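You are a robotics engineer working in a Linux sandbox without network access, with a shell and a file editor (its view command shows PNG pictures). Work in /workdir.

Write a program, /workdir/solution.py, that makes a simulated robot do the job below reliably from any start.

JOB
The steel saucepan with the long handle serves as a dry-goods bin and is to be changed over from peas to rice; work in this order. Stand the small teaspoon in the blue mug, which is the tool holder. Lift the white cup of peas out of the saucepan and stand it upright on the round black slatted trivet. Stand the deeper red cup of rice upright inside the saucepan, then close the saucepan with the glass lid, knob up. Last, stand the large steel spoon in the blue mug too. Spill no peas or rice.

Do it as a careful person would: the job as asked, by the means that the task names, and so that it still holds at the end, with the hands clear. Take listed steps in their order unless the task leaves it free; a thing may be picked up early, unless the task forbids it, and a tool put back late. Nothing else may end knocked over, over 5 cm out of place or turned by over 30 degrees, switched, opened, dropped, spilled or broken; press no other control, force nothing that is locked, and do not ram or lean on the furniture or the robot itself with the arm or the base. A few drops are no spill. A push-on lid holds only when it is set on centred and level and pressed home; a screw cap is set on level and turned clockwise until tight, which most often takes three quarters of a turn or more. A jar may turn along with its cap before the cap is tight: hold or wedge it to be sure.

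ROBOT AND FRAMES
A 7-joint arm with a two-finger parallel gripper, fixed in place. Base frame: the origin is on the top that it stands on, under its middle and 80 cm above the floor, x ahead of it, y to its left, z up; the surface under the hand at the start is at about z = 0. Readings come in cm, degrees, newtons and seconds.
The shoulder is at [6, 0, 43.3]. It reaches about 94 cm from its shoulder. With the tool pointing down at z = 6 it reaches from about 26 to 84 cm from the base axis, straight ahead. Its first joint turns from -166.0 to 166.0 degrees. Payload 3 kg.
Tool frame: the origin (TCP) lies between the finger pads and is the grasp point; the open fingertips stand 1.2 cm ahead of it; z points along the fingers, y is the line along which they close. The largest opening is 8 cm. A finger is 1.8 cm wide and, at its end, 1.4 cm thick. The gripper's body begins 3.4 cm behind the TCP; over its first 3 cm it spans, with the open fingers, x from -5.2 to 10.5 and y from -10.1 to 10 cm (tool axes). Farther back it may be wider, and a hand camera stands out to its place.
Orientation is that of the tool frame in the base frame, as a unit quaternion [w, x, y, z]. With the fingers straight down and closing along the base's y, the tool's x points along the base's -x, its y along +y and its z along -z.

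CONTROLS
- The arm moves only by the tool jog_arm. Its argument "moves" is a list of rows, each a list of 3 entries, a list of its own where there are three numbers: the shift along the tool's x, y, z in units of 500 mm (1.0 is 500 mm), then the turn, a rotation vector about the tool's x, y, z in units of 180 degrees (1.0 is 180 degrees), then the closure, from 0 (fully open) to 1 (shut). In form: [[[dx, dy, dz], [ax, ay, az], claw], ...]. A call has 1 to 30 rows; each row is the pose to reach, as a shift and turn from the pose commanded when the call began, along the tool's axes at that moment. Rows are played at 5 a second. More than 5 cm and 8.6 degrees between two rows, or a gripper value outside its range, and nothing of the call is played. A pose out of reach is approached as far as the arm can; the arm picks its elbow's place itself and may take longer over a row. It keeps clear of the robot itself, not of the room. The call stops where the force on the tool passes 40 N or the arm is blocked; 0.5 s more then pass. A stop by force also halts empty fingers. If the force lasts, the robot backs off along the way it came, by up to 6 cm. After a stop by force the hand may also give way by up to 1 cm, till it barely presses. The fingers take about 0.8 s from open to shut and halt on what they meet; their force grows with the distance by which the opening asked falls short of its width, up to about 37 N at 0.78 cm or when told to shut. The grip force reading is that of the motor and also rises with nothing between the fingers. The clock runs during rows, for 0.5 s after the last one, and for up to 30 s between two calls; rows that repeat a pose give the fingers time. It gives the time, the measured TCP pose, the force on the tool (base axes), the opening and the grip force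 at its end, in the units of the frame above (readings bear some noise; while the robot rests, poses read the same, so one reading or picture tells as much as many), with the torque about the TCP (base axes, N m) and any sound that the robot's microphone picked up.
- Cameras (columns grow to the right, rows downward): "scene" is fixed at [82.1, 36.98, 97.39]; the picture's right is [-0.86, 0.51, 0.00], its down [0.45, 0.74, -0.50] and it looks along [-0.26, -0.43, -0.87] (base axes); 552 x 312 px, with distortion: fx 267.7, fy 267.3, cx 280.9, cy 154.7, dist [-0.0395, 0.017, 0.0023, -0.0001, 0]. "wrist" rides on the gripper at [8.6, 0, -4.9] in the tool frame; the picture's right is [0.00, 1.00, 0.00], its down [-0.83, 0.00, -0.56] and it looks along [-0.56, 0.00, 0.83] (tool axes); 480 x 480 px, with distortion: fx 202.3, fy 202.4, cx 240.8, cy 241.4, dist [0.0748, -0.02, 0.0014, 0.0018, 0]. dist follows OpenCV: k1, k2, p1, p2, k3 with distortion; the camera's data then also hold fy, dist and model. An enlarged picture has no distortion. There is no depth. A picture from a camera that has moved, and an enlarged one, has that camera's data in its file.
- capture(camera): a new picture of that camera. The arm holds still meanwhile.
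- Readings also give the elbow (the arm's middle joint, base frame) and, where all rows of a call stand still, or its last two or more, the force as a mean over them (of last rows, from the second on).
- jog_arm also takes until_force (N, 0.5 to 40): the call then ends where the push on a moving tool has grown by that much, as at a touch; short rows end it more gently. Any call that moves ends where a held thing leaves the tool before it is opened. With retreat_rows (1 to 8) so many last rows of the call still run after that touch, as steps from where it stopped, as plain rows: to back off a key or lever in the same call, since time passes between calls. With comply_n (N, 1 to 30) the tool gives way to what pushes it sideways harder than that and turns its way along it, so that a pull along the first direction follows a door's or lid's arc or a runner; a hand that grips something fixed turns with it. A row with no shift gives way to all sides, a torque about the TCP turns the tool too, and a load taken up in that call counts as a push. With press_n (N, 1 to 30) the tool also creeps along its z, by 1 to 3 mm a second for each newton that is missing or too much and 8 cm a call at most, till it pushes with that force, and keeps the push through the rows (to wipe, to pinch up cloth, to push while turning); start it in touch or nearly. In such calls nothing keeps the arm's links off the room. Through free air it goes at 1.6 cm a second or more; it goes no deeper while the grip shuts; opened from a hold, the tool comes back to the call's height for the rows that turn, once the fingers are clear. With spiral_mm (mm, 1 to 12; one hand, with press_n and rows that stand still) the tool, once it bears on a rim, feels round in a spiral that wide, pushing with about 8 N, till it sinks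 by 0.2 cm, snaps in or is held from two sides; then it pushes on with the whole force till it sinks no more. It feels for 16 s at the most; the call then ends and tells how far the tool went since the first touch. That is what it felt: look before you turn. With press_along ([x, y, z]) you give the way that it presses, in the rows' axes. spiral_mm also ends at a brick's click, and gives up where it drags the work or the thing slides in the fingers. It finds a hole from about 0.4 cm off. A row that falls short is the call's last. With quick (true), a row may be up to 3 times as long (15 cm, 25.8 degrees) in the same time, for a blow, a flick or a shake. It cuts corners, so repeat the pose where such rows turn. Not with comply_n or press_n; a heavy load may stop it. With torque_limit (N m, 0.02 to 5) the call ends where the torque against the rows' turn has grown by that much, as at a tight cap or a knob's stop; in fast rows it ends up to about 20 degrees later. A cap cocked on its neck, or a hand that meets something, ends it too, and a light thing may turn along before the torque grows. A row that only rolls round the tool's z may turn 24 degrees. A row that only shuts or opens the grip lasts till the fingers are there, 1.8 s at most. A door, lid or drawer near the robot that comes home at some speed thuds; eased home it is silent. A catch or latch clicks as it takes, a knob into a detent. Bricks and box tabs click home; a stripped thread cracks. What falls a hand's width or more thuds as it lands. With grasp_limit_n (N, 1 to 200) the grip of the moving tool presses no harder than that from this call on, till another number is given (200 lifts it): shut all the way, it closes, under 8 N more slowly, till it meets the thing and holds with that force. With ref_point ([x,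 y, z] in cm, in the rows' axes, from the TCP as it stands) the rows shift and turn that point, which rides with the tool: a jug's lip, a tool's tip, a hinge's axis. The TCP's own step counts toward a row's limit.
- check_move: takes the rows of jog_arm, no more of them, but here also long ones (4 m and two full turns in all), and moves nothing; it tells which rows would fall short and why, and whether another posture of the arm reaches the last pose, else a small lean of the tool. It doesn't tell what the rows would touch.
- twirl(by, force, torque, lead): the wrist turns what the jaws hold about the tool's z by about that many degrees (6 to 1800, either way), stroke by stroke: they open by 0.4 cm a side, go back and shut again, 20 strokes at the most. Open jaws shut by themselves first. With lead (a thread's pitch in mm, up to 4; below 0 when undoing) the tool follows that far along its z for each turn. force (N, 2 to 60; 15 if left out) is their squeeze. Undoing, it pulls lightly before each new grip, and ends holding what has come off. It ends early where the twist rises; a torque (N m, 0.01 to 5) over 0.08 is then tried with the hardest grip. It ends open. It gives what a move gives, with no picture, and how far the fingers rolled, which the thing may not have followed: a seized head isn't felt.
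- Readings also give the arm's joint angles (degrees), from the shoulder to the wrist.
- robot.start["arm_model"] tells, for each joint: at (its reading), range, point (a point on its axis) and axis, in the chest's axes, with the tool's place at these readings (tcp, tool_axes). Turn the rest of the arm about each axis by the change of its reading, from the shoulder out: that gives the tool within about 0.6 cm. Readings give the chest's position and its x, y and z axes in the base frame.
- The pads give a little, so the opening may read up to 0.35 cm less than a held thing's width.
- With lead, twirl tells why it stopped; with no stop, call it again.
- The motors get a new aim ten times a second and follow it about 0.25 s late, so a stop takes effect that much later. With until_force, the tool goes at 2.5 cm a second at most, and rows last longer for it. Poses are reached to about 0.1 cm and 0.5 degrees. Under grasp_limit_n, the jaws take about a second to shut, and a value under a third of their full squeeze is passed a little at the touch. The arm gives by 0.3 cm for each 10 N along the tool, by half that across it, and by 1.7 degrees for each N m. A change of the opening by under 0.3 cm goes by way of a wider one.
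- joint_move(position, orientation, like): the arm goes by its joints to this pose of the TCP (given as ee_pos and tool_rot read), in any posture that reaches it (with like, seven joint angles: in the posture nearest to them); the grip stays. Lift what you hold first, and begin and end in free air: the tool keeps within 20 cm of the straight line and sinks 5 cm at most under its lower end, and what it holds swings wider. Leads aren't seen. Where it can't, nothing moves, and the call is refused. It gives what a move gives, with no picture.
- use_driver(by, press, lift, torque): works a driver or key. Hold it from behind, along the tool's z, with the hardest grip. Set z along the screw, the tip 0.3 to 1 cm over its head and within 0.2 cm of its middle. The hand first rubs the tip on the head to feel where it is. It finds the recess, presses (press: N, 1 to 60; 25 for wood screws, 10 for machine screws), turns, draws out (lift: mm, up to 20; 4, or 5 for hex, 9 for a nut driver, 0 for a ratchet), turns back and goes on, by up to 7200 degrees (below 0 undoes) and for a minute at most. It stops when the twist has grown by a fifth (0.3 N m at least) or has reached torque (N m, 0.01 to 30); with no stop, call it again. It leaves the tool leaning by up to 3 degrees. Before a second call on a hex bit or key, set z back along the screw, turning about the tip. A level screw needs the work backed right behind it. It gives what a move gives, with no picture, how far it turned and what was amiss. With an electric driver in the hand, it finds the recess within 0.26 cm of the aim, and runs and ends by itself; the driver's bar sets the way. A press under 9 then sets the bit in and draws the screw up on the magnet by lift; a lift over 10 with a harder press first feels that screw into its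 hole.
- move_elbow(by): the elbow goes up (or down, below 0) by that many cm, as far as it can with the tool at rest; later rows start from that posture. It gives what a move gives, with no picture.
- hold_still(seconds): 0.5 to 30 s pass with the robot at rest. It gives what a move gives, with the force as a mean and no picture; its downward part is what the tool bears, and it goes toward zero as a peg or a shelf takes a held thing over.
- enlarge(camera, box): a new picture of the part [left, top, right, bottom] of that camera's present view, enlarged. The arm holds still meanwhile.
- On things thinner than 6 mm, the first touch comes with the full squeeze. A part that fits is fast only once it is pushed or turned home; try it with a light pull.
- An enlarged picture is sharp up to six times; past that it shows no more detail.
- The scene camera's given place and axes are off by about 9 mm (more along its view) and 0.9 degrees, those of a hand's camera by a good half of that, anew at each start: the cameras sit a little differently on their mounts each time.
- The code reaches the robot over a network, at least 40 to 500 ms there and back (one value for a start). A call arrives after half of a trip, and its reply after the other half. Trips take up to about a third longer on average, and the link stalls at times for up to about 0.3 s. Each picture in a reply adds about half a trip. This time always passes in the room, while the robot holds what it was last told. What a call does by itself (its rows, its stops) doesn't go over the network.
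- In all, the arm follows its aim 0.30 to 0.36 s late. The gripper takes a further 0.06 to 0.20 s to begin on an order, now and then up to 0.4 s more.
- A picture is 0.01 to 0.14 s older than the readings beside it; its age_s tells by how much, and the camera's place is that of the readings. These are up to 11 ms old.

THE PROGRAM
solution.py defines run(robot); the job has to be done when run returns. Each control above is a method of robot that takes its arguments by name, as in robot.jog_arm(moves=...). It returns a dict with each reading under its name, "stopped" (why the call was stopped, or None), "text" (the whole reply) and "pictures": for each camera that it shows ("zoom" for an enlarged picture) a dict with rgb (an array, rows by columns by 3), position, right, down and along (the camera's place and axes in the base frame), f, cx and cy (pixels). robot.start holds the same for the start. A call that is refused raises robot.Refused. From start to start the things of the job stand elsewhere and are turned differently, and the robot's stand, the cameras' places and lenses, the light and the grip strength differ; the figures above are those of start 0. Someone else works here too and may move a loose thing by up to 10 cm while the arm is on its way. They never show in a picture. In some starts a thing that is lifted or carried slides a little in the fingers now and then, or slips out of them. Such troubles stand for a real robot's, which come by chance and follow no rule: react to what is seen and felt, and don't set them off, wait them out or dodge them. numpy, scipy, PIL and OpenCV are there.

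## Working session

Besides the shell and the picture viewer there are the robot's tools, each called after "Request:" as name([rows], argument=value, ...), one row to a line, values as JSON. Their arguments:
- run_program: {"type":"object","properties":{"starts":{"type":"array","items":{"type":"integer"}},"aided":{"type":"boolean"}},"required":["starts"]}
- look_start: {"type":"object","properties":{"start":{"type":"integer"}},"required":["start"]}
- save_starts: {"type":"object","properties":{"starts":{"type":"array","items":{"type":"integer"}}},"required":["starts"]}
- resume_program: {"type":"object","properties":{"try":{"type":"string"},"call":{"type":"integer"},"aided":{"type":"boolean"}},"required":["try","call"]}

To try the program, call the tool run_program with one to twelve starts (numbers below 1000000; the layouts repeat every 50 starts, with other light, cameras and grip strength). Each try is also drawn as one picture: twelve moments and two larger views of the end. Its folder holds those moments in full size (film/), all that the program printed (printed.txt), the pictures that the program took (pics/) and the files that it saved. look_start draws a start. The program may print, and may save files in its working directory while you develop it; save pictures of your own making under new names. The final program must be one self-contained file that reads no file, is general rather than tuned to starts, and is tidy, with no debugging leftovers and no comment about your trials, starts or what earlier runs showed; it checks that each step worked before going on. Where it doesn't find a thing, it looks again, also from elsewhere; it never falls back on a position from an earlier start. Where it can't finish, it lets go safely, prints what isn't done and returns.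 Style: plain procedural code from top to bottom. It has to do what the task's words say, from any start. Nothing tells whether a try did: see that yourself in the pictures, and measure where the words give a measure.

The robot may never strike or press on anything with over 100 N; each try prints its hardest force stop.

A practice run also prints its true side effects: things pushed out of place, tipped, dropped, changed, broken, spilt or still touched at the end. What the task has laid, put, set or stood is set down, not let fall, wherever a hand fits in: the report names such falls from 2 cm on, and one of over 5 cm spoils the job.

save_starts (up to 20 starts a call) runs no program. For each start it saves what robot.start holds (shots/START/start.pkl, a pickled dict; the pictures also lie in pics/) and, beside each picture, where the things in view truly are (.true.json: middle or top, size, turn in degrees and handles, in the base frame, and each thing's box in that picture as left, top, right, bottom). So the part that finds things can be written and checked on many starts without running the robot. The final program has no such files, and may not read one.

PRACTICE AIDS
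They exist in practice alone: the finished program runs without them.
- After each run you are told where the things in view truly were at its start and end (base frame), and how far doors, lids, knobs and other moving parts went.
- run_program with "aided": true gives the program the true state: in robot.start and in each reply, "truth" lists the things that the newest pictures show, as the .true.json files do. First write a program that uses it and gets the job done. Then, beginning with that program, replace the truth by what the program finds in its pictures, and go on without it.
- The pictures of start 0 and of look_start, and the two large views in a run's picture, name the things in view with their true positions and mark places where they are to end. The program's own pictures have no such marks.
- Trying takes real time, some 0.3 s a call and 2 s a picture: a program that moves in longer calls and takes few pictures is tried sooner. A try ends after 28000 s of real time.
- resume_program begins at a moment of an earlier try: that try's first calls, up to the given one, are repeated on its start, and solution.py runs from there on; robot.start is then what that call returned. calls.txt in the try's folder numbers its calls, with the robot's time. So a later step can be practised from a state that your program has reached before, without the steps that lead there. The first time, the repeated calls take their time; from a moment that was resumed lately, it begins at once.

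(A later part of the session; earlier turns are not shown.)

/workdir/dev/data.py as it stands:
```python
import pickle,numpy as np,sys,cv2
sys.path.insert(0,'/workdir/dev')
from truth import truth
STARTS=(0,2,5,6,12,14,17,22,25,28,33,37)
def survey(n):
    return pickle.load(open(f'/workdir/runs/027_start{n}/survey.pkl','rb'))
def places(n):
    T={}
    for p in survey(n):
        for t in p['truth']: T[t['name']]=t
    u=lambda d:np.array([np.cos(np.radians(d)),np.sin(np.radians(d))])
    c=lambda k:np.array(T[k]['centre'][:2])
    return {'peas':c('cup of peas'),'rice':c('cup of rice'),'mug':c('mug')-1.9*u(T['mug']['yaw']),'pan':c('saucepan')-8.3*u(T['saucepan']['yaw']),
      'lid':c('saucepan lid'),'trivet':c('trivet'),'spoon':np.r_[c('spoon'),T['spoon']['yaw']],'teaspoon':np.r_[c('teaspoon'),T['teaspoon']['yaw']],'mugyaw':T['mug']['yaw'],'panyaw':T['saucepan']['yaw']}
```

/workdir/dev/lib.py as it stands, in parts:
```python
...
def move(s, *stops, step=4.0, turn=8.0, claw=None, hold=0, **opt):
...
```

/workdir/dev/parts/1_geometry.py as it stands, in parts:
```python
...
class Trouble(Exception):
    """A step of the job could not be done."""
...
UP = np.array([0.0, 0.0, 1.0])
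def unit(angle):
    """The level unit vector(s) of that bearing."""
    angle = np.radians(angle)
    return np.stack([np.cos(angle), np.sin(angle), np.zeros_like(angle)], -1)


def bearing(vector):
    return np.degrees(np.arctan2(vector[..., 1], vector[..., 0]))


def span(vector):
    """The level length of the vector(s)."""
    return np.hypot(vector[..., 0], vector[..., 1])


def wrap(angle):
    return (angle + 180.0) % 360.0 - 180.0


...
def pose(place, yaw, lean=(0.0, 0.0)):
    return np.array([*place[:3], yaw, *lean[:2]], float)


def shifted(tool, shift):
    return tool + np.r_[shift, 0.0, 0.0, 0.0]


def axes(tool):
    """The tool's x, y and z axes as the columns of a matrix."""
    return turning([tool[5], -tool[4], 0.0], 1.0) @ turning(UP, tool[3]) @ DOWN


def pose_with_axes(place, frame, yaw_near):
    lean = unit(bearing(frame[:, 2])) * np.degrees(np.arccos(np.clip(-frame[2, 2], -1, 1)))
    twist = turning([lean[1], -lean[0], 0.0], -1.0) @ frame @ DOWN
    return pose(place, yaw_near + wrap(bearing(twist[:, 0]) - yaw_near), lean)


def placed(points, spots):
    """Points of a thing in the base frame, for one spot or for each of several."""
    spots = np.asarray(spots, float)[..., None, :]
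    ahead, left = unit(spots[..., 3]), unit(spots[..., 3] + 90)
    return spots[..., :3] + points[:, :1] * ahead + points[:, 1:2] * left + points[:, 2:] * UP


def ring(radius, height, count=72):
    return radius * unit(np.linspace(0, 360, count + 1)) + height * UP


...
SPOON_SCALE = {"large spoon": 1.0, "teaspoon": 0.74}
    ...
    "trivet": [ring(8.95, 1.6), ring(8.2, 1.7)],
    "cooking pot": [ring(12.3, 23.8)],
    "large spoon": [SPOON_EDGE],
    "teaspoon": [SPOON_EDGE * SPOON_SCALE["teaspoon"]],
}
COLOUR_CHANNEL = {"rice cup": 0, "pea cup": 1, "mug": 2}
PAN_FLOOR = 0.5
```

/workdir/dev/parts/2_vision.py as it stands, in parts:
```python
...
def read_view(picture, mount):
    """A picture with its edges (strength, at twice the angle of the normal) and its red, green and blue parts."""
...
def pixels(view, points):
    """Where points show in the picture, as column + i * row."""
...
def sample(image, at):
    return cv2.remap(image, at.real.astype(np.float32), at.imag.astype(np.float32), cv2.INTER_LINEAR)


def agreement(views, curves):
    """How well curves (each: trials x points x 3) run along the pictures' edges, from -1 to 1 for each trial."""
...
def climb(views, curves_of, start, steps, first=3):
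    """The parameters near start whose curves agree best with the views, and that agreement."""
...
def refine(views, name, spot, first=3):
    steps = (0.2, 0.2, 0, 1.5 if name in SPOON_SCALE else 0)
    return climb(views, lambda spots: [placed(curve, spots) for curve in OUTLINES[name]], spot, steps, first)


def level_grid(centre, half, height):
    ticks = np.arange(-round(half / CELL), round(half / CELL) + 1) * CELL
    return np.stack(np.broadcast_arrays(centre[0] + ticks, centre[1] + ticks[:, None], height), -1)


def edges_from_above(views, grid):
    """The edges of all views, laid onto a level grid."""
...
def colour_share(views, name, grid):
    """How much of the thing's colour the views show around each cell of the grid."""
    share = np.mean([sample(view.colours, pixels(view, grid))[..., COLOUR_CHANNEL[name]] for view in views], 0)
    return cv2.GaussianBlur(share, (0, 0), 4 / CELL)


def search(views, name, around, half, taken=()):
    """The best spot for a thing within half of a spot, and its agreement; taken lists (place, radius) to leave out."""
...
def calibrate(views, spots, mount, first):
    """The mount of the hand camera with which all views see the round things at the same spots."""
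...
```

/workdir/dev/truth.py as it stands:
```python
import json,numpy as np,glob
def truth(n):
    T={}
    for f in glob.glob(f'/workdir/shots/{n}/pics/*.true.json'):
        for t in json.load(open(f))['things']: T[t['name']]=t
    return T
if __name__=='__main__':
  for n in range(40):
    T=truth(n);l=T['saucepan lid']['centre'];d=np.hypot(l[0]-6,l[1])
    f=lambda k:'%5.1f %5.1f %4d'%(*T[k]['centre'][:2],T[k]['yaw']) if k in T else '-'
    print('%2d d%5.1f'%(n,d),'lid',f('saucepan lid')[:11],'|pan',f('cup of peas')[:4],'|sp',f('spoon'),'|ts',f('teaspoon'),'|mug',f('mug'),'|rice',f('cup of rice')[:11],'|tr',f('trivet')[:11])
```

View /workdir/dev/a.png

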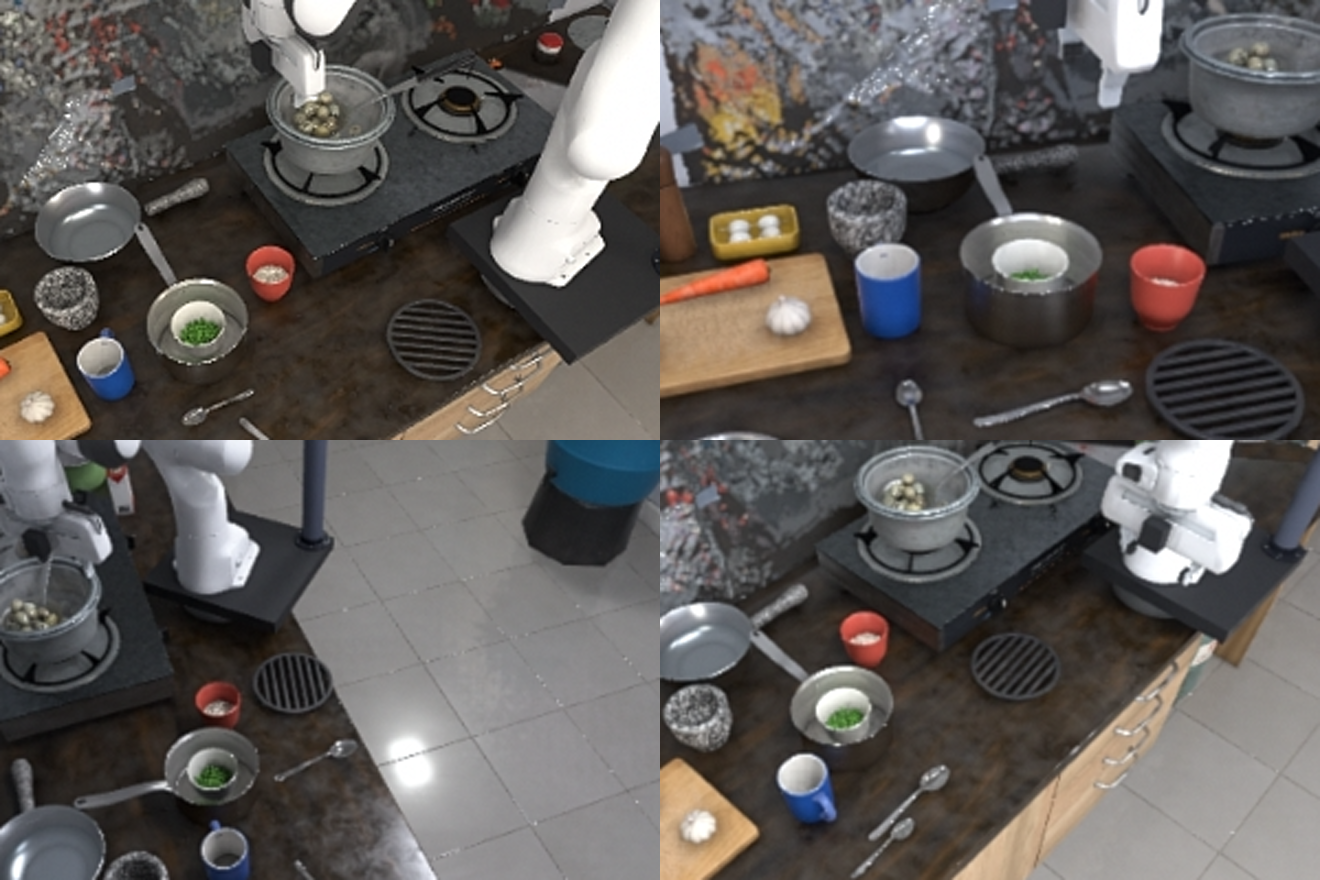

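```bash
cd /workdir; cat > /tmp/p.py <<'E'
import sys,time;sys.path.insert(0,'/workdir/dev')
from data import *
for f in ('1_geometry','2_vision'): exec(open(f'/workdir/dev/parts/{f}.py').read())
X=pickle.load(open('/tmp/X2.pkl','rb'))
rs=np.arange(9,14,.1);zs=np.arange(18,27,.2);acc=0
for n in STARTS:
    views=[read_view(p,X[n]) for p in survey(n)];T=truth(n);L=places(n)
    c=np.r_[L['pan'],0]+placed(np.array([[-42,-22.5,0]]),[0,0,0,L['panyaw']+90])[0]
    C=np.array([ring(r,z)+c for z in zs for r in rs])
    vis=[round(float(sample(v.layers,pixels(v,(ring(12.3,24)+c)[None]))[...,2].mean()),1) for v in views]
    acc=acc+agreement(views,[C]).reshape(len(zs),-1);print(n,vis,[round(float(refine([v],'cooking pot',[*c,0])[1]),2) for v in views])
from scipy.ndimage import maximum_filter
m=acc/12;print([(round(float(rs[j]),2),round(float(zs[i]),1),round(float(m[i,j]),2)) for i,j in np.argwhere((m==maximum_filter(m,3))&(m>.6*m.max()))])
for n in range(40):
    S=pickle.load(open(f'shots/{n}/start.pkl','rb'));T=truth(n);p=S['pictures']['scene']
    sp,sc=search([read_view(p,np.zeros(6))],'cooking pot',[*T['cup of peas']['centre'][:2],0,0],55)
    print(n,np.round(sp[:2]-T['aluminium pot']['centre'][:2],0) if 'aluminium pot' in T else None,round(float(sc),2),np.round(S['ee_pos']),end=' | ')
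E
python3 /tmp/p.py
```

```text
0 [0.3, 0.0, 0.4, 0.1, 0.3, 0.0] [0.19, 0.0, 0.39, 0.08, 0.14, 0.0]
2 [0.3, 0.0, 0.3, 0.0, 0.2, 0.0] [0.16, 0.0, 0.27, 0.0, 0.21, 0.0]
5 [0.1, 0.0, 0.0, 0.0, 0.0, 0.0] [0.09, 0.0, 0.0, 0.0, 0.02, 0.0]
6 [0.1, 0.0, 0.0, 0.0, 0.1, 0.0] [0.01, 0.0, 0.0, 0.0, 0.03, 0.0]
12 [0.2, 0.0, 0.0, 0.0, 0.1, 0.0] [0.05, 0.0, 0.08, 0.0, 0.05, 0.0]
14 [0.3, 0.0, 0.4, 0.1, 0.3, 0.0] [0.22, 0.0, 0.34, 0.09, 0.18, 0.0]
17 [0.1, 0.0, 0.0, 0.0, 0.0, 0.0] [0.03, 0.0, 0.0, 0.0, 0.01, 0.0]
22 [0.2, 0.0, 0.1, 0.0, 0.1, 0.0] [0.08, 0.0, 0.12, 0.0, 0.06, 0.0]
25 [0.0, 0.0, 0.0, 0.0, 0.0, 0.0] [0.0, 0.0, 0.0, 0.0, 0.01, 0.0]
28 [0.4, 0.0, 0.3, 0.0, 0.3, 0.0] [0.09, 0.0, 0.28, 0.0, 0.21, 0.0]
33 [0.4, 0.0, 0.5, 0.2, 0.4, 0.0] [0.22, 0.0, 0.44, 0.16, 0.21, 0.0]
37 [0.5, 0.0, 0.5, 0.1, 0.3, 0.0] [0.15, 0.0, 0.45, 0.1, 0.16, 0.0]
[(9.1, 19.8, 0.05), (9.5, 20.2, 0.05), (9.1, 20.6, 0.04), (9.4, 20.8, 0.04), (9.5, 21.4, 0.05), (10.8, 21.4, 0.05), (10.5, 21.6, 0.05), (10.1, 21.8, 0.05), (10.3, 22.0, 0.05), (10.9, 22.0, 0.06), (11.2, 22.2, 0.06), (11.6, 22.2, 0.06), (10.6, 22.4, 0.06), (11.8, 22.4, 0.06), (10.1, 22.6, 0.05), (12.2, 22.6, 0.06), (12.4, 22.8, 0.06), (11.0, 23.0, 0.05), (12.6, 23.0, 0.07), (12.2, 23.2, 0.06), (11.8, 23.4, 0.06), (12.4, 23.4, 0.06), (11.4, 23.8, 0.05), (12.2, 23.8, 0.05), (11.6, 24.0, 0.05), (11.8, 24.2, 0.05)]
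0 [2. 2.] 0.43 [ 37. -39.  34.] | 1 [ 1. -2.] 0.52 [ 44. -20.  37.] | 2 None 0.56 [43. 15. 41.] | 3 None 0.3 [44.  6. 40.] | 4 [-0.  2.] 0.51 [ 41. -26.  38.] | 5 [4. 1.] 0.38 [ 42. -18.  37.] | 6 [3. 2.] 0.35 [ 38. -30.  38.] | 7 [1. 7.] 0.45 [ 37. -32.  33.] | 8 None 0.52 [ 43. -10.  40.] | 9 None 0.36 [47. 12. 40.] | 10 [5. 8.] 0.59 [ 37. -31.  40.] | 11 None 0.44 [48. -1. 41.] | 12 [-40.  20.] 0.4 [50.  3. 33.] | 13 None 0.53 [48.  5. 31.] | 14 [-1. -0.] 0.59 [ 28. -36.  36.] | 15 None 0.52 [47.  9. 37.] | 16 None 0.43 [48.  4. 38.] | 17 None 0.48 [42. 17. 41.] | 18 [72. 53.] 0.35 [ 44. -10.  40.] | 19 None 0.39 [55.  2. 37.] | 20 None 0.5 [53. -8. 41.] | 21 [24. 19.] 0.3 [ 39. -16.  40.] | 22 None 0.54 [33. 25. 41.] | 23 [-2.  3.] 0.32 [ 37. -31.  34.] | 24 None 0.48 [47.  4. 33.] | 25 [-2.  0.] 0.48 [44. -4. 39.] | 26 [-9.  0.] 0.51 [ 40. -23.  32.] | 27 [1. 1.] 0.6 [ 35. -35.  40.] | 28 None 0.57 [40. 13. 37.] | 29 None 0.5 [42. 15. 32.] | 30 None 0.43 [44. 21. 37.] | 31 [-1. -5.] 0.48 [ 36. -42.  38.] | 32 None 0.49 [39. 14. 40.] | 33 [-8. 47.] 0.32 [ 45. -11.  33.] | 34 [14. 19.] 0.37 [ 46. -14.  37.] | 35 [-3. -2.] 0.4 [ 26. -33.  36.] | 36 None 0.34 [48.  9. 39.] | 37 None 0.52 [48.  7. 36.] | 38 [1. 1.] 0.52 [ 38. -31.  41.] | 39 None 0.55 [48. 28. 33.] | 
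```

```bash
cd /workdir
ls runs/025_start14 runs/012_start17; for r in runs/0{07,08,09,10,11,12}_start17; do echo $r; grep -l press_n $r/*.py $r/calls.txt 2>/dev/null; done; sed -n '/^def run/,$p' runs/025_start14/*.py; cat runs/025_start14/printed.txt | head -40
```

```text
runs/012_start17:
calls.txt
film
film.png
pics
printed.txt
solution.py

runs/025_start14:
calls.txt
film
film.png
printed.txt
solution.py
runs/007_start17
runs/008_start17
runs/008_start17/solution.py
runs/009_start17
runs/010_start17
runs/011_start17
runs/012_start17
runs/012_start17/solution.py
def run(robot):
    s=begin(robot);s.claw=1;s.aim=read_pose(robot.start,180)
    def rep(t,pr=True):
        l=true(s,'saucepan lid');p=true(s,'spoon');c=np.array(l['centre'][:2])
        if pr:print(t,'p',p['tilt'],p['centre'][2],c,'moved %.2f'%((c-c0)@u),l['foot_top_z'][1],'w',s.last['grip_width'],'oor' if 'out of reach' in s.last['text'] else '')
        return c
    c=rep('0',False)
    move(s,scoop(np.array([99,6]),0,0,33),step=2)
    for side,phi,psi,sl in ((1,30,0,36),(1,30,0,44),(1,45,0,42),(-1,20,0,38)):
        rad=bearing(c-[6,0]);yaw=rad-side*psi
        U=lambda f:unit(rad-side*f)
        c0=c;u=U(phi)
        H=lambda r,a:scoop(c0-r*u,rad-side*phi,yaw,a)
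        print('--',side,phi,psi,sl,H(8.3,sl).round(1))
        move(s,H(11,33),step=1.5,grasp_limit_n=200)
        move(s,hold=2,grasp_limit_n=2.5);move(s,H(11,sl),step=.7,hold=1);move(s,hold=2,grasp_limit_n=15)
        move(s,H(8.3,sl),step=.6,hold=1);rep('in')
        move(s,*[H(8.3-k*.05,a) for k,a in enumerate(np.linspace(sl,13,5))],step=.7,hold=1);c=rep('up')
        P=c+8.05*u
        move(s,*[scoop(P-(16.6-.3*(phi-f)/20)*U(f),rad-side*f,yaw,13) for f in np.linspace(phi,phi/2,5)[1:]],step=.8,hold=1);c=rep('sw')
        move(s,shifted(s.aim,[-2,0,0]),step=1,hold=1);c=rep('out',False)
        move(s,hold=3,grasp_limit_n=2.5)
        move(s,scoop(c-11*U(phi/2),rad,yaw,22),scoop(c-11*U(phi/2),rad,yaw,33),step=.7,hold=1)
-- 1 30 0 36 [ 90.4   6.1   9.  169.9  44.7  11.2]
in p 36 4.7 [114.2   3.2] moved 0.22 5.8 w 1.22 
up p 13 2.2 [114.3   3.2] moved 0.31 6.2 w 1.22 
sw p 14 2.4 [113.6   1.5] moved 0.50 6.2 w 1.23 
-- 1 30 0 44 [ 91.    4.   10.6 165.4  44.5  11.4]
in p 45 5.6 [113.7   1.4] moved 0.17 5.8 w 1.21 
up p 13 2.2 [113.8   1.4] moved 0.26 6.2 w 1.21 
sw p 14 2.4 [113.1  -0.2] moved 0.43 6.2 w 1.26 
-- 1 45 0 42 [ 90.9   4.6   8.5 160.8  45.2  16.6]
in p 44 4.5 [113.   -0.3] moved 0.00 5.8 w 1.21 
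up p 14 2.0 [113.1  -0.3] moved 0.07 6.2 w 1.21 
sw p 15 2.3 [111.5  -2.7] moved 0.64 6.1 w 1.25 
-- -1 20 0 38 [ 87.8  -4.6  10.1 187.3  44.7  -7.8]
in p 36 5.3 [111.7  -3. ] moved 0.28 5.8 w 1.23 
up p 23 3.6 [111.8  -2.9] moved 0.41 5.8 w 1.23 
sw p 23 3.6 [111.8  -2.9] moved 0.41 5.8 w 1.23 
```

```bash
cd /workdir; sed -n '/^def run/,$p' runs/012_start17/solution.py; cat runs/012_start17/printed.txt | head -20; echo; sed -n '/^def run/,$p' runs/018_start14/solution.py;  cat runs/018_start14/printed.txt | head -8; head -c 1500 runs/018_start14/calls.txt
```

```text
def run(robot):
    s=begin(robot)
    print(move(s,pose([52,22,25],-90,[0,-20]),pose([52,22,12],-90,[0,-50])),s.last['joint angles'])
    print(move(s,pose([52,22,5.8],-90,[0,-56])),s.last['joint angles'])
    zoom(s,'wrist',[49.7,-0.1,1],70);zoom(s,'wrist',[56.6,11.9,1],90)
    print(move(s,pose([46,22,5.0],-90,[0,-56])),s.last['joint angles'])
    zoom(s,'wrist',[44,-0.1,1],40)
    print(move(s,pose([70,22,4.9],-55,56*unit(-55))),s.last['joint angles'])
    zoom(s,'wrist',[85.2,1.5,2],62);zoom(s,'wrist',[78.5,-2.5,1],40)
    print(move(s,pose([52,22,13],-90,[0,-56])),s.last['joint angles'])
    zoom(s,'wrist',[47,-19,6],50)
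True [90.6, 67.0, -54.8, 109.9, 15.9, 61.5, 119.0]
True [90.7, 82.1, -54.7, 100.2, 23.4, 66.3, 118.8]
True [99.9, 81.3, -54.1, 109.1, 28.4, 64.9, 118.9]
True [77.9, 93.5, -59.4, 88.1, 20.0, 36.1, 96.6]
True [96.5, 78.2, -61.9, 106.3, 23.6, 69.3, 113.0]

def run(robot):
    s=begin(robot)
    move(s,pose([55,5,32]))
    name,L,e,F='spoon',18.9,1.2,1.5
    t=true(s,name);c=np.array(t['centre'][:2]);d=unit(t['yaw']);yaw=wrap(t['yaw']+180-45)+45
    g=c-d*(L/2-e)
    move(s,pose([*g,12],yaw),claw=0.6,grasp_limit_n=200);move(s,pose([*g,2.0],yaw))
    move(s,pose([*g,0.5],yaw),step=0.15,until_force=2)
    move(s,claw=1,hold=8,grasp_limit_n=F)
    r=L-e-1.0;a0=s.aim.copy()
    arc=[shifted(a0,[*(d*r*(1-np.cos(a))),r*np.sin(a)]) for a in np.radians(np.arange(5,86,5))]
    move(s,*arc,shifted(arc[-1],[0,0,4.5]),step=0.8,hold=3)
    move(s,hold=4,grasp_limit_n=8)
    print(move(s,pose([74,3,23],180,[0,0]),turn=6),show(s,name),s.last['joint angles'])
    tip=[92,3]
    print(move(s,pose([80,3,23],180,[20,0]),pose([88,3,21],180,[40,0]),hinge(tip,0,65,40),*[hinge(tip,0,a,45) for a in (55,45,35)],step=1.5),show(s,name))
    move(s,hold=4,grasp_limit_n=200)
    print(s.last['text'])
    s.last=robot.capture(camera='scene');print(show(s,name),show(s,'saucepan lid'),s.aim)
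    move(s,hold=1)
True ([74.9, 3.0, 13.7], 6.0, 88) [-41.1, 54.2, 55.1, 92.9, -49.5, 60.4, -151.0]
True ([83.9, 3.0, 5.1], 0.0, 33)
time_s: 40.0
ee_pos: [75.99, 2.94, 9.91]
tool_rot: [-0.001, 0.923, 0.0, 0.384]
contact_force: [-0.8, -0.1, 0.4]
mean force: [0.02, -0.12, 0.01]
ft_torque: [0.02, -0.02, -0.01]
1 3.4 s jog_arm
2 6.7 s jog_arm
3 8.9 s jog_arm
4 11.1 s jog_arm
5 15.4 s jog_arm
6 22.2 s jog_arm
7 25.6 s jog_arm
8 27.4 s jog_arm
9 32.6 s jog_arm
10 38.2 s jog_arm
11 40.0 s jog_arm
12 40.2 s capture
13 41.4 s jog_arm
```

```bash
cd /workdir; sed -n '/^def run/,$p' runs/008_start17/solution.py; cat runs/008_start17/printed.txt | head -30; python3 - <<'E'
import pickle
S=pickle.load(open('shots/0/start.pkl','rb'));print(S.keys());print(S['arm_model']);print({k:(type(v)) for k,v in S['pictures']['wrist'].items()})
E
```

```text
def run(robot):
    A=Arm(robot)
    def lid():
        for t in A.last.get('truth',[]):
            if t['name']=='saucepan lid': return np.array(t['centre'])
    def mean(t=2):
        r=robot.hold_still(seconds=t);A.last=r;return np.array(r.get('mean force',r['contact_force'])),r['ft_torque']
    A.go([60,0,35])
    A.go([65,0,30],Rz(90)@DOWN);A.go([70,0,25],Rz(179)@DOWN)
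    R=Ry(-30)@Rz(179.9)@DOWN
    L=lid()
    A.go([L[0]-3,L[1],12],R)
    A.last=robot.capture(camera='wrist');L=lid();print(L,'zero',mean(4))
    A.go([L[0],L[1],5.0]);r=A.go(g=1,hold=5);print('knob',r['grip_width'],r['finger_force'])
    A.go(A.p+[0,0,3]);print('weight',mean(4),A.last['grip_width'])
    A.go([72,0,8]);A.go([72,0,5.0],step=0.5);A.go(g=0,hold=4);A.go([68,0,13])
    A.last=robot.capture(camera='wrist');L=lid();print(L)
    off=min([R@np.array([s*0.9,0,1.2]) for s in (1,-1)],key=lambda v:v[2])
    # push the rim
    A.go([L[0]-12,L[1],8],g=1,hold=3);A.go(np.array([L[0]-12,L[1],0.3])-off)
    F=[]
    A.go(A.p+[2,0,0])
    for k in range(8):
        r=A.go(A.p+[0.6,0,0],step=0.15);F.append(mean(1)[0])
    print('push',np.round(F,2)[:,[0,2]].tolist(),lid())
    A.go(A.p+[-1,0,0]);A.go(A.p+[0,0,6])
    for rr,n in [(8.5,5),(8.5,15),(6,5),(6,15)]:
        L=lid();A.go(np.array([L[0]-rr,L[1],4])-off)
        A.go(A.p-[0,0,4],step=0.2,until_force=2)
        pa=(A.R.T@[0,0,-1.]).tolist()
        A.go(hold=5,press_n=n,press_along=pa);A.p=np.array(A.last['ee_pos'])
        r=A.go(A.p-[1.5,0,0],step=0.15,press_n=n,press_along=pa);A.p=np.array(A.last['ee_pos'])
        print(rr,n,'drag',r['ee_pos'],mean(1),L,lid())
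        A.go(A.p+[0,0,4])
[85.2  1.5  2.9] zero (array([ 0.09, -0.06, -0.04]), [0.0, -0.01, -0.01])
knob 4.02 24.8
weight (array([-0.07,  0.13, -3.  ]), [0.0, -0.02, 0.01]) 4.02
[71.9  0.   2.9]
push [[-0.18, 0.05], [-0.13, -0.14], [0.12, 0.07], [0.03, -0.01], [-0.02, 0.19], [0.12, 0.16], [-0.1, -0.1], [0.01, -0.27]] [71.9  0.   2.9]
8.5 5 drag [62.13, 0.04, 2.6] (array([2.57, 0.21, 5.18]), [0.01, -0.05, 0.04]) [71.9  0.   2.9] [70.9  0.   2.9]
8.5 15 drag [61.37, 0.05, 2.6] (array([ 6.48, -0.28, 14.97]), [0.0, 0.0, 0.01]) [70.8  0.   2.9] [69.8  0.1  2.9]
6 5 drag [62.07, 0.21, 2.9] (array([0.67, 1.02, 2.1 ]), [0.0, -0.02, -0.02]) [69.5  0.1  2.9] [69.5  0.1  2.9]
6 15 drag [62.42, 0.1, 3.08] (array([ 4.25, -0.22, 10.67]), [-0.09, -0.04, 0.06]) [69.5  0.1  2.9] [69.4  0.1  2.9]
dict_keys(['stopped', 'text', 'time_s', 'ee_pos', 'tool_rot', 'contact_force', 'ft_torque', 'grip_width', 'finger_force', 'joint angles', 'elbow', 'chest position', 'chest axes', 'pictures', 'arm_model'])
{'at': [-50.79, -1.04, -0.51, 134.58, -0.02, 46.45, -51.3], 'range': [[-164.0, 164.0], [-99.0, 99.0], [-164.0, 164.0], [6.0, 174.0], [-164.0, 164.0], [-33.0, 179.0], [-209.0, 119.0]], 'point': [[6.0, 0.0, 0.0], [6.0, 0.0, 0.0], [5.64, 0.44, 31.6], [10.8, -6.0, 31.75], [31.75, -32.15, 11.27], [31.75, -32.15, 11.27], [37.26, -39.02, 0.57]], 'axis': [[0.0, 0.0, 1.0], [0.7749, 0.6321, 0.0], [-0.0114, 0.014, 0.9998], [0.7805, 0.6252, 0.0002], [0.4532, -0.5656, -0.689], [0.7803, 0.6254, 0.0], [0.0, 0.0, -1.0]], 'slides': [False, False, False, False, False, False, False], 'tcp': [37.26, -39.02, -9.43], 'tool_axes': [[-1.0, -0.0001, 0.0], [-0.0001, 1.0, 0.0], [0.0, 0.0, -1.0]]}
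{'position': <class 'numpy.ndarray'>, 'right': <class 'numpy.ndarray'>, 'down': <class 'numpy.ndarray'>, 'along': <class 'numpy.ndarray'>, 'f': <class 'float'>, 'cx': <class 'float'>, 'cy': <class 'float'>, 'fy': <class 'float'>, 'dist': <class 'numpy.ndarray'>, 'model': <class 'str'>, 'age_s': <class 'float'>, 'rgb': <class 'numpy.ndarray'>}
```

```bash
cd /workdir; cat > /tmp/q.py <<'E'
import sys,time;sys.path.insert(0,'/workdir/dev')
from data import *
for f in ('1_geometry','2_vision'): exec(open(f'/workdir/dev/parts/{f}.py').read())
o=[]
for n in range(40):
    S=pickle.load(open(f'shots/{n}/start.pkl','rb'));c=S['pictures']['scene'];T=truth(n)
    P=c['position']-c['position'][2]/c['along'][2]*c['along'];k=T['saucepan']['yaw']+90
    q=S['joint angles']
    o.append((round(float(bearing(P)-k)),round(float(span(P))),k,round(q[0]+q[2]-q[6]),S['tool_rot']==[0,0,1,0]))
print([x[0] for x in o]);print([x[1] for x in o]);print([x[2] for x in o]);print([x[3] for x in o],[x[4] for x in o].count(True))
X=pickle.load(open('/tmp/X2.pkl','rb'))
for n in STARTS:
    views=[read_view(p,X[n]) for p in survey(n)];L=places(n)
    mug=np.r_[L['mug'],0];ang=np.arange(0,360,10.)
    P=mug+np.array([6.6*unit(ang)+z*UP for z in (4,5.5,7)])
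    sh=np.mean([sample(v.colours,pixels(v,P))[...,2] for v in views],(0,1))
    a,b=np.r_[L['trivet'],0],np.r_[L['lid'],0];m=(a+b)/2;d=bearing(b-a)
    out=np.sign(unit(d+90)@(m-np.r_[L['pan'],0]));line=np.linspace([0,-35,0],[0,35,0],60)
    t=time.time()
    best,sc=climb(views,lambda T:[placed(line+0,np.c_[m+T[:,:1]*unit(T[:,1]),T[:,1]])],[12,d+90*out],(.35,.6),30)
    print(n,'mug handle err',wrap(ang[sh.argmax()]-L['mugyaw']),round(float(sh.max()),2),round(float(np.median(sh)),2),'edge',round(best[1]-L['panyaw']-180,1),round(float((m+best[0]*unit(best[1])-np.r_[L['pan'],0])@unit(best[1])-19),2),round(float(sc),2),round(time.time()-t,1))
E
python3 /tmp/q.py
```

```text
[-12, -27, -1, 0, 2, 4, -4, -30, -15, -7, -23, -17, 0, -10, -6, 15, -9, -14, -29, 1, -18, -6, -6, -10, -19, -3, -10, -10, 0, -11, 0, -30, -5, -21, -21, -20, -3, -7, -29, -3]
[54, 64, 73, 51, 60, 68, 58, 60, 64, 57, 52, 60, 67, 50, 65, 36, 65, 50, 64, 62, 65, 57, 58, 62, 61, 59, 52, 68, 72, 58, 54, 74, 71, 66, 53, 52, 53, 72, 74, 54]
[0.0, 0.0, 0.0, 0.0, 0.0, 0.0, 0.0, 0.0, 0.0, 0.0, 0.0, 0.0, 45.0, 0.0, 0.0, 0.0, 0.0, 0.0, 0.0, 0.0, 0.0, 0.0, 0.0, 0.0, 0.0, 45.0, 0.0, 0.0, 0.0, 0.0, 0.0, 0.0, 0.0, 0.0, 0.0, 0.0, 0.0, 0.0, 0.0, 0.0]
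[0, -10, 1, 0, -12, -8, -16, 0, 0, 0, -13, 0, 1, 0, 0, 1, 1, 0, 0, 0, 0, 0, 1, 0, 1, 0, 0, 0, 0, 1, 0, 0, 0, -6, -6, 0, 0, 1, -13, 0] 32
0 mug handle err -4.0 0.35 0.06 edge -0.1 13.8 0.6 0.4
2 mug handle err -4.0 0.27 0.0 edge -0.6 13.98 0.59 0.2
5 mug handle err -140.0 0.61 0.0 edge 0.1 13.74 0.63 0.3
6 mug handle err -3.0 0.34 0.0 edge 0.2 13.79 0.59 0.2
12 mug handle err -135.0 0.57 0.0 edge -0.2 13.84 0.58 0.2
14 mug handle err 2.0 0.27 0.0 edge 0.1 13.85 0.61 0.2
17 mug handle err 3.0 0.6 0.0 edge -0.2 13.85 0.55 0.3
22 mug handle err -130.0 0.46 0.0 edge -0.3 13.96 0.62 0.3
25 mug handle err -6.0 0.76 0.01 edge -0.3 14.12 0.56 0.2
28 mug handle err 75.0 0.61 0.0 edge -0.4 13.97 0.59 0.2
33 mug handle err 1.0 0.46 0.0 edge -0.2 13.85 0.61 0.2
37 mug handle err 2.0 0.54 0.03 edge -0.4 13.85 0.57 0.2
```

```bash
cd /workdir
python3 - <<'E'
import re
p='dev/parts/1_geometry.py';s=open(p).read()
s=s.replace('''    "cooking pot": [ring(12.3, 23.8)],\n''','')
s=s.replace('''COLOUR_CHANNEL = {"rice cup": 0, "pea cup": 1, "mug": 2}
PAN_FLOOR = 0.5
''','''COLOUR_CHANNEL = {"rice cup": 0, "pea cup": 1, "mug": 2}

# The room that each thing takes, as upright cylinders: x, y, top, radius.
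SPOON_BULK = np.array([(-8.8, 0, 0.3, 0.7), (-7, 0, 0.3, 0.7), (-5, 0, 0.5, 0.7), (-3, 0, 0.9, 0.7), (-1, 0, 1.3, 0.7),
                       (1, 0, 1.6, 0.7), (3, 0, 1.8, 0.7), (5.5, 0, 1.5, 2), (7.5, 0, 1.5, 2)])
BULK = {
    "pea cup": np.array([(0, 0, 7.5, 4.8)]),
    "rice cup": np.array([(0, 0, 8.5, 4.5)]),
    "mug": np.array([(0, 0, 9.5, 4), (0, 0, 8.6, 7.8)]),
    "saucepan": np.array([(0, 0, 9.3, 9)]),
    "lid": np.array([(0, 0, 1.4, 9), (0, 0, 2.1, 7), (0, 0, 2.7, 5.5), (0, 0, 3.1, 4), (0, 0, 5.8, 2)]),
    "trivet": np.array([(0, 0, 1.8, 9)]),
    "large spoon": SPOON_BULK,
    "teaspoon": SPOON_BULK * SPOON_SCALE["teaspoon"],
}
PAN_FLOOR, TRIVET_TOP, LID_SEAT, MUG_FLOOR = 0.5, 1.8, 8.6, 0.7
CUP_WALLS = {"pea cup": (4.5, 6.6, 5.0), "rice cup": (4.2, 7.4, 5.0)}    # radius, height and slope where it is pinched
KNOB_HEIGHT = 5.0
''')
open(p,'w').write(s)
E
cat > dev/parts/3_arm.py <<'E'


# ---------------------------------------------------------------- the arm and the room it needs

SHOULDER = np.array([6.0, 0.0, 43.3])
ARM_LENGTH, HAND_LENGTH, WRIST_OFFSET = 71.9, 20.7, 8.8
FINGERTIP = 1.2
FULL_GRIP = 200

# The hand as balls in the tool frame: x, y, z, radius.
HAND = np.array([(x, y, z, 0) for x in (-3.1, 3.1) for y in np.linspace(-10.1, 10.1, 9) for z in (-3.4, -9)]
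                + [(x, y, z, 0) for x in (-5.2, 7, 10.5) for y in (-4, 0, 4) for z in (-3.4, -9)]
                + [(0, 0, z, 5.5) for z in (-13, -18, -24)])


def outward(place):
    return bearing(place[:3] - SHOULDER)


def distance(place):
    return span(place[:3] - SHOULDER)


def wrist_yaw(yaw, place):
    """The same yaw, counted from the middle of the range that the wrist has at that place."""
    return outward(place) + 45 + wrap(yaw - outward(place) - 45)


def wrist_place(tool):
    along = axes(tool)[:, 2]
    top = tool[:3] - HAND_LENGTH * along
    inward = np.cross(along, np.cross(SHOULDER - top, along))
    return top + WRIST_OFFSET * inward / np.linalg.norm(inward)


def in_reach(*poses, spare=0.4):
    return all(np.linalg.norm(wrist_place(tool) - SHOULDER) < ARM_LENGTH - spare
               and abs(tool[3] - outward(tool) - 45) < 158 for tool in poses)


def obstacles(job, without=()):
    """The cylinders of all things that stand or lie about."""
    rows = [np.c_[placed(BULK[name][:, :3], spot), BULK[name][:, 3]]
            for name, spot in job.spots.items() if name not in without and name != job.held]
    if job.in_mug and "mug" not in without:
        rows.append([[*job.spots["mug"][:2], 20 * SPOON_SCALE[job.in_mug[-1]], 5.5]])
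    return np.vstack(rows)


def gap(balls, cylinders):
    beside = np.maximum(span(balls[:, None] - cylinders) - cylinders[:, 3], 0)
    above = np.maximum(balls[:, None, 2] - cylinders[:, 2], 0)
    return np.min(np.hypot(beside, above) - balls[:, 3:])


def carried(balls, tool):
    return np.c_[tool[:3] + balls[:, :3] @ axes(tool).T, balls[:, 3]]


def clearance(job, poses, opening=0.0, touching=()):
    """How near hand, wrist and forearm come to anything at these poses. The fingers may meet what touching names."""
    everything, untouched = obstacles(job), obstacles(job, touching)
    fingers = np.array([(0, side * (opening / 2 + out), z, 1) for side in (-1, 1) for out, z in ((0.6, 0.2), (1.4, -2.4))])
    least = np.inf
    for tool in poses:
        wrist = wrist_place(tool)
        forearm = [(*(wrist + part * (SHOULDER - wrist)), 6.5) for part in (0, 0.1, 0.2, 0.3)]
        body = np.vstack([carried(HAND, tool), forearm])
        least = min(least, gap(body, everything), np.min(body[:, 2] - body[:, 3]), gap(carried(fingers, tool), untouched))
    return least


def between(start, stops, step, turn):
    """Poses from start through the stops, no farther apart than step and turn."""
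    path = []
    for stop in stops:
        change = stop - start
        count = max(np.linalg.norm(change[:3]) / step, (abs(change[3]) + np.hypot(*change[4:])) / turn, 0.5)
        path += list(np.linspace(start, stop, int(np.ceil(count - 1e-6)) + 1)[1:])
        start = stop
    return path


def as_rows(job, path):
    frame = axes(job.tool)
    return [[((tool[:3] - job.tool[:3]) @ frame / 50).tolist(),
             (Rotation.from_matrix(frame.T @ axes(tool)).as_rotvec() / np.pi).tolist(),
             1 - job.opening / 8] for tool in path]


def note(job, reply, yaw_near):
    w, x, y, z = reply["tool_rot"]
    job.reply = reply
    job.tool = pose_with_axes(reply["ee_pos"], Rotation.from_quat([x, y, z, w]).as_matrix(), yaw_near)


def jog(job, *stops, step=3.8, turn=7.5, rest=1, **options):
    """Move through the poses; False if a force or the arm's reach ended the move."""
    path = list(stops) or [job.tool]
    while path:
        path = between(job.tool, path, step, turn)
        part, path = path[:20], path[20:]
        note(job, job.robot.jog_arm(moves=as_rows(job, part + part[-1:] * (0 if path else rest)), **options), part[-1][3])
        if job.held and not holds(job):
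            lost, job.held = job.held, None
            raise Trouble(f"the {lost} slipped out of the fingers")
        if job.reply["stopped"] or "out of reach" in job.reply["text"]:
            return False
    return True


def go(job, *stops, **options):
    if not jog(job, *stops, **options):
        raise Trouble(f"the arm was held up ({job.reply['stopped'] or 'out of reach'})")


def touch(job, stop, force, step=0.15):
    """Feel towards a pose; True if something was met on the way."""
    return not jog(job, stop, step=step, until_force=force) and bool(job.reply["stopped"])


def grip(job, force):
    job.opening = 0.0
    jog(job, rest=8 if force < 8 and job.reply["grip_width"] > 1.5 else 3, grasp_limit_n=force)


def holds(job):
    least, most = GRIP_WIDTHS[job.held]
    return least < job.reply["grip_width"] < most


def release(job, opening):
    job.held, job.load, job.opening = None, None, opening
    jog(job, rest=3, grasp_limit_n=FULL_GRIP)


def route(job, goal):
    """The lowest way up, across and down to a pose on which the hand and what it holds stay clear."""
    for height in np.arange(max(job.tool[2], goal[2]), 46, 3):
        stops = [shifted(tool, (height - tool[2]) * UP) for tool in (job.tool, goal)]
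        across = stops[:1] + between(stops[0], stops[1:], 3, 12)
        least = clearance(job, across, 8)
        if job.held:
            balls = np.vstack([carried(job.load, tool) for tool in across])
            least = min(least, gap(balls, obstacles(job)), np.min(balls[:, 2] - balls[:, 3]))
        if least > 2:
            break
    return stops + [goal]


def arm_can(job, stops):
    """Ask the robot whether its joints allow the way through these poses."""
    reply = job.robot.check_move(moves=as_rows(job, between(job.tool, stops, 25, 40)[:30]))
    return "every row is in reach" in reply["text"]


def travel(job, goal):
    go(job, *route(job, goal))


def choose(job, plans):
    """Of (cost, poses), the poses of the cheapest that the arm can travel to and follow; None if there is none."""
    for _, poses in sorted(plans, key=lambda plan: plan[0])[:25]:
        if arm_can(job, route(job, poses[0]) + poses[1:]):
            return poses
    return None


def effort(job, tool):
    """A cost for a pose: leaning the hand, and turning it from where it is."""
    return np.hypot(*tool[4:]) / 20 + abs(tool[3] - job.tool[3]) / 300
E
cat >> dev/parts/1_geometry.py <<'E'
GRIP_WIDTHS = {"pea cup": (0.06, 1.2), "rice cup": (0.06, 1.2), "lid": (1.5, 4.6),
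               "large spoon": (0.5, 1.6), "teaspoon": (0.35, 1.3)}
E
cat > dev/parts/4_find.py <<'E'


# ---------------------------------------------------------------- finding things

SEEN = 0.42     # the agreement from which a thing counts as found

# Distance from the base, bearing, height, yaw and lean (camera up) of the poses that overlook the counter.
OVERLOOKS = [(58, 18, 42, -90, 12), (48, 15, 43, 0, 14), (50, -10, 43, 0, 14),
             (62, -8, 42, 90, 15), (52, 0, 42, 180, 25), (74, 8, 38, 180, 42)]


def look(job):
    return read_view(job.robot.capture(camera="wrist")["pictures"]["wrist"], job.mount)


def overlook(job, heading, stations):
    views = []
    for radius, side, height, yaw, lean in stations:
        yaw += heading + side
        jog(job, pose(radius * unit(heading + side) + height * UP, yaw, lean * unit(yaw + 180)))
        views.append(look(job))
    return views


def coloured_spot(views, name, around):
    grid = level_grid(around, 55, 4.5)
    share = colour_share(views, name, grid)
    return np.r_[grid[np.unravel_index(share.argmax(), share.shape)][:2], 0, 0]


def taken_by_others(job, name):
    """The places where other things would mislead the search for this one."""
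    alike = {"lid": ["trivet"], "trivet": ["lid"], "pea cup": ["rice cup", "mug"], "rice cup": ["mug"]}
    others = ["lid", "trivet", "saucepan", *SPOON_SCALE] if name in SPOON_SCALE else alike.get(name, [])
    return [(placed(cylinder[None, :3], job.spots[other])[0], cylinder[3] + 0.3)
            for other in others if other != name and other != job.held and other in job.spots
            for cylinder in BULK[other] if cylinder[3] > 1]


def counter_edge(views, spots):
    """The counter's front edge, which runs past the trivet and the lid: a point on it and the bearing across it."""
    middle = (spots["trivet"][:3] + spots["lid"][:3]) / 2
    across = bearing(spots["lid"] - spots["trivet"]) + 90
    if unit(across) @ (middle - spots["saucepan"][:3]) < 0:
        across += 180
    line = np.linspace([0, -35, 0], [0, 35, 0], 60)
    (offset, across), score = climb(
        views, lambda trials: [placed(line, np.c_[middle + trials[:, :1] * unit(trials[:, 1]), trials[:, 1]])],
        [14, across], (0.35, 0.6), 34)
    return np.r_[middle + offset * unit(across), across], score


def depth(job, places):
    """How far places lie in from the counter's front edge."""
    return (job.edge[:3] - places[..., :3]) @ unit(job.edge[3])


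def read_survey(job, views, middle):
    """Find all things and the hand camera's true mount; returns the names of what stayed doubtful."""
    job.spots = spots = {name: coloured_spot(views, name, middle) for name in COLOUR_CHANNEL}
    spots["saucepan"] = spots["pea cup"].copy()
    spots["pea cup"][2] = PAN_FLOOR
    job.mount = calibrate(views, spots, job.mount, 18)
    first = search(views, "trivet", middle, 60)[0]
    second = search(views, "trivet", middle, 60, [(first, 10)])[0]
    slats = [np.linalg.norm(edges_from_above(views, level_grid(spot, 5, TRIVET_TOP)).mean((0, 1))) for spot in (first, second)]
    spots["trivet"], spots["lid"] = (first, second) if slats[0] > slats[1] else (second, first)
    job.mount = calibrate(views, spots, job.mount, 7)
    scores = {name: max(refine([view], name, spot)[1] for view in views) for name, spot in spots.items()}
    job.edge, scores["counter's edge"] = counter_edge(views, spots)
    for name in SPOON_SCALE:
        spots[name], scores[name] = search(views, name, middle, 42, taken_by_others(job, name))
    return [name for name, score in scores.items() if score < 0.9 * SEEN]


def survey(job):
    scene = job.robot.start["pictures"]["scene"]
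    watched = scene["position"] - scene["along"] * scene["position"][2] / scene["along"][2]
    go(job, shifted(job.tool, (43 - job.tool[2]) * UP))
    views = overlook(job, bearing(watched) - 10, OVERLOOKS[1:2])
    heading = bearing(coloured_spot(views + [read_view(scene, np.zeros(6))], "pea cup", watched)) + 10
    for swing in (0, 14, -14):
        doubtful = read_survey(job, overlook(job, heading + swing, OVERLOOKS), 65 * unit(heading))
        if not doubtful:
            return
    raise Trouble("not found: " + ", ".join(doubtful))


def viewpoints(job, place, away):
    """Plans for poses that have a place in the middle of the picture, best from a side other than those in away."""
    plans = []
    for yaw, lean, far in product(range(-90, 181, 45), (-40, -20, 0, 20), (30, 40, 52)):
        yaw += outward(place)
        tool = pose(place, yaw, lean * unit(yaw))
        tool[:3] -= axes(tool) @ ([8.6, 0, -4.9] + far * np.array([-0.45, 0, 0.89]))
        if tool[2] > 20 and distance(tool) > 32 and depth(job, tool) < 42 and in_reach(tool, spare=2):
            near = sum(max(0, 25 - np.linalg.norm(tool[:3] - other[:3])) for other in away)
            plans.append((far / 10 + abs(lean + 25) / 25 + near / 4 + abs(tool[3] - job.tool[3]) / 300, [tool]))
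    return plans


def sight(job, views, name, half, feet):
    """Search the views for a thing with its foot at one of those heights, and note where it is."""
    around = job.spots[name]
    fits = [search(views, name, np.r_[around[:2], foot, 0], half, taken_by_others(job, name)) for foot in feet]
    spot, score = max(fits, key=lambda fit: fit[1])
    if score > SEEN:
        job.spots[name] = spot
    return score > SEEN


def locate(job, name):
    """Find a thing near where it was last seen; failing that, look from elsewhere and farther around."""
    if sight(job, [look(job)], name, 12, job.spots[name][2:3]):
        return
    feet = {"lid": (0, LID_SEAT), "pea cup": (0, TRIVET_TOP), "rice cup": (0, PAN_FLOOR)}.get(name, (0,))
    stood, views = [job.tool], []
    for half in (14, 25, 45, 45):
        poses = choose(job, viewpoints(job, job.spots[name][:3], stood))
        if poses:
            travel(job, poses[0])
            stood.append(job.tool)
            views.append(look(job))
            if sight(job, views[-1:], name, half, feet) or sight(job, views, name, half, feet):
                return
    raise Trouble(f"the {name} is not to be seen")


def line_up(job, name, planner, *details):
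    """Go to the first pose of a plan, look at the thing from there and plan anew, until the plan holds."""
    poses = planner(job, *details)
    for _ in range(5):
        if poses is None:
            break
        travel(job, poses[0])
        locate(job, name)
        poses = planner(job, *details)
        if poses and np.linalg.norm(poses[0][:3] - job.tool[:3]) < 2 and np.abs(poses[0][3:] - job.tool[3:]).max() < 8:
            return poses
    raise Trouble(f"the hand finds no way to the {name}")
E
```

```text
(no output)
```

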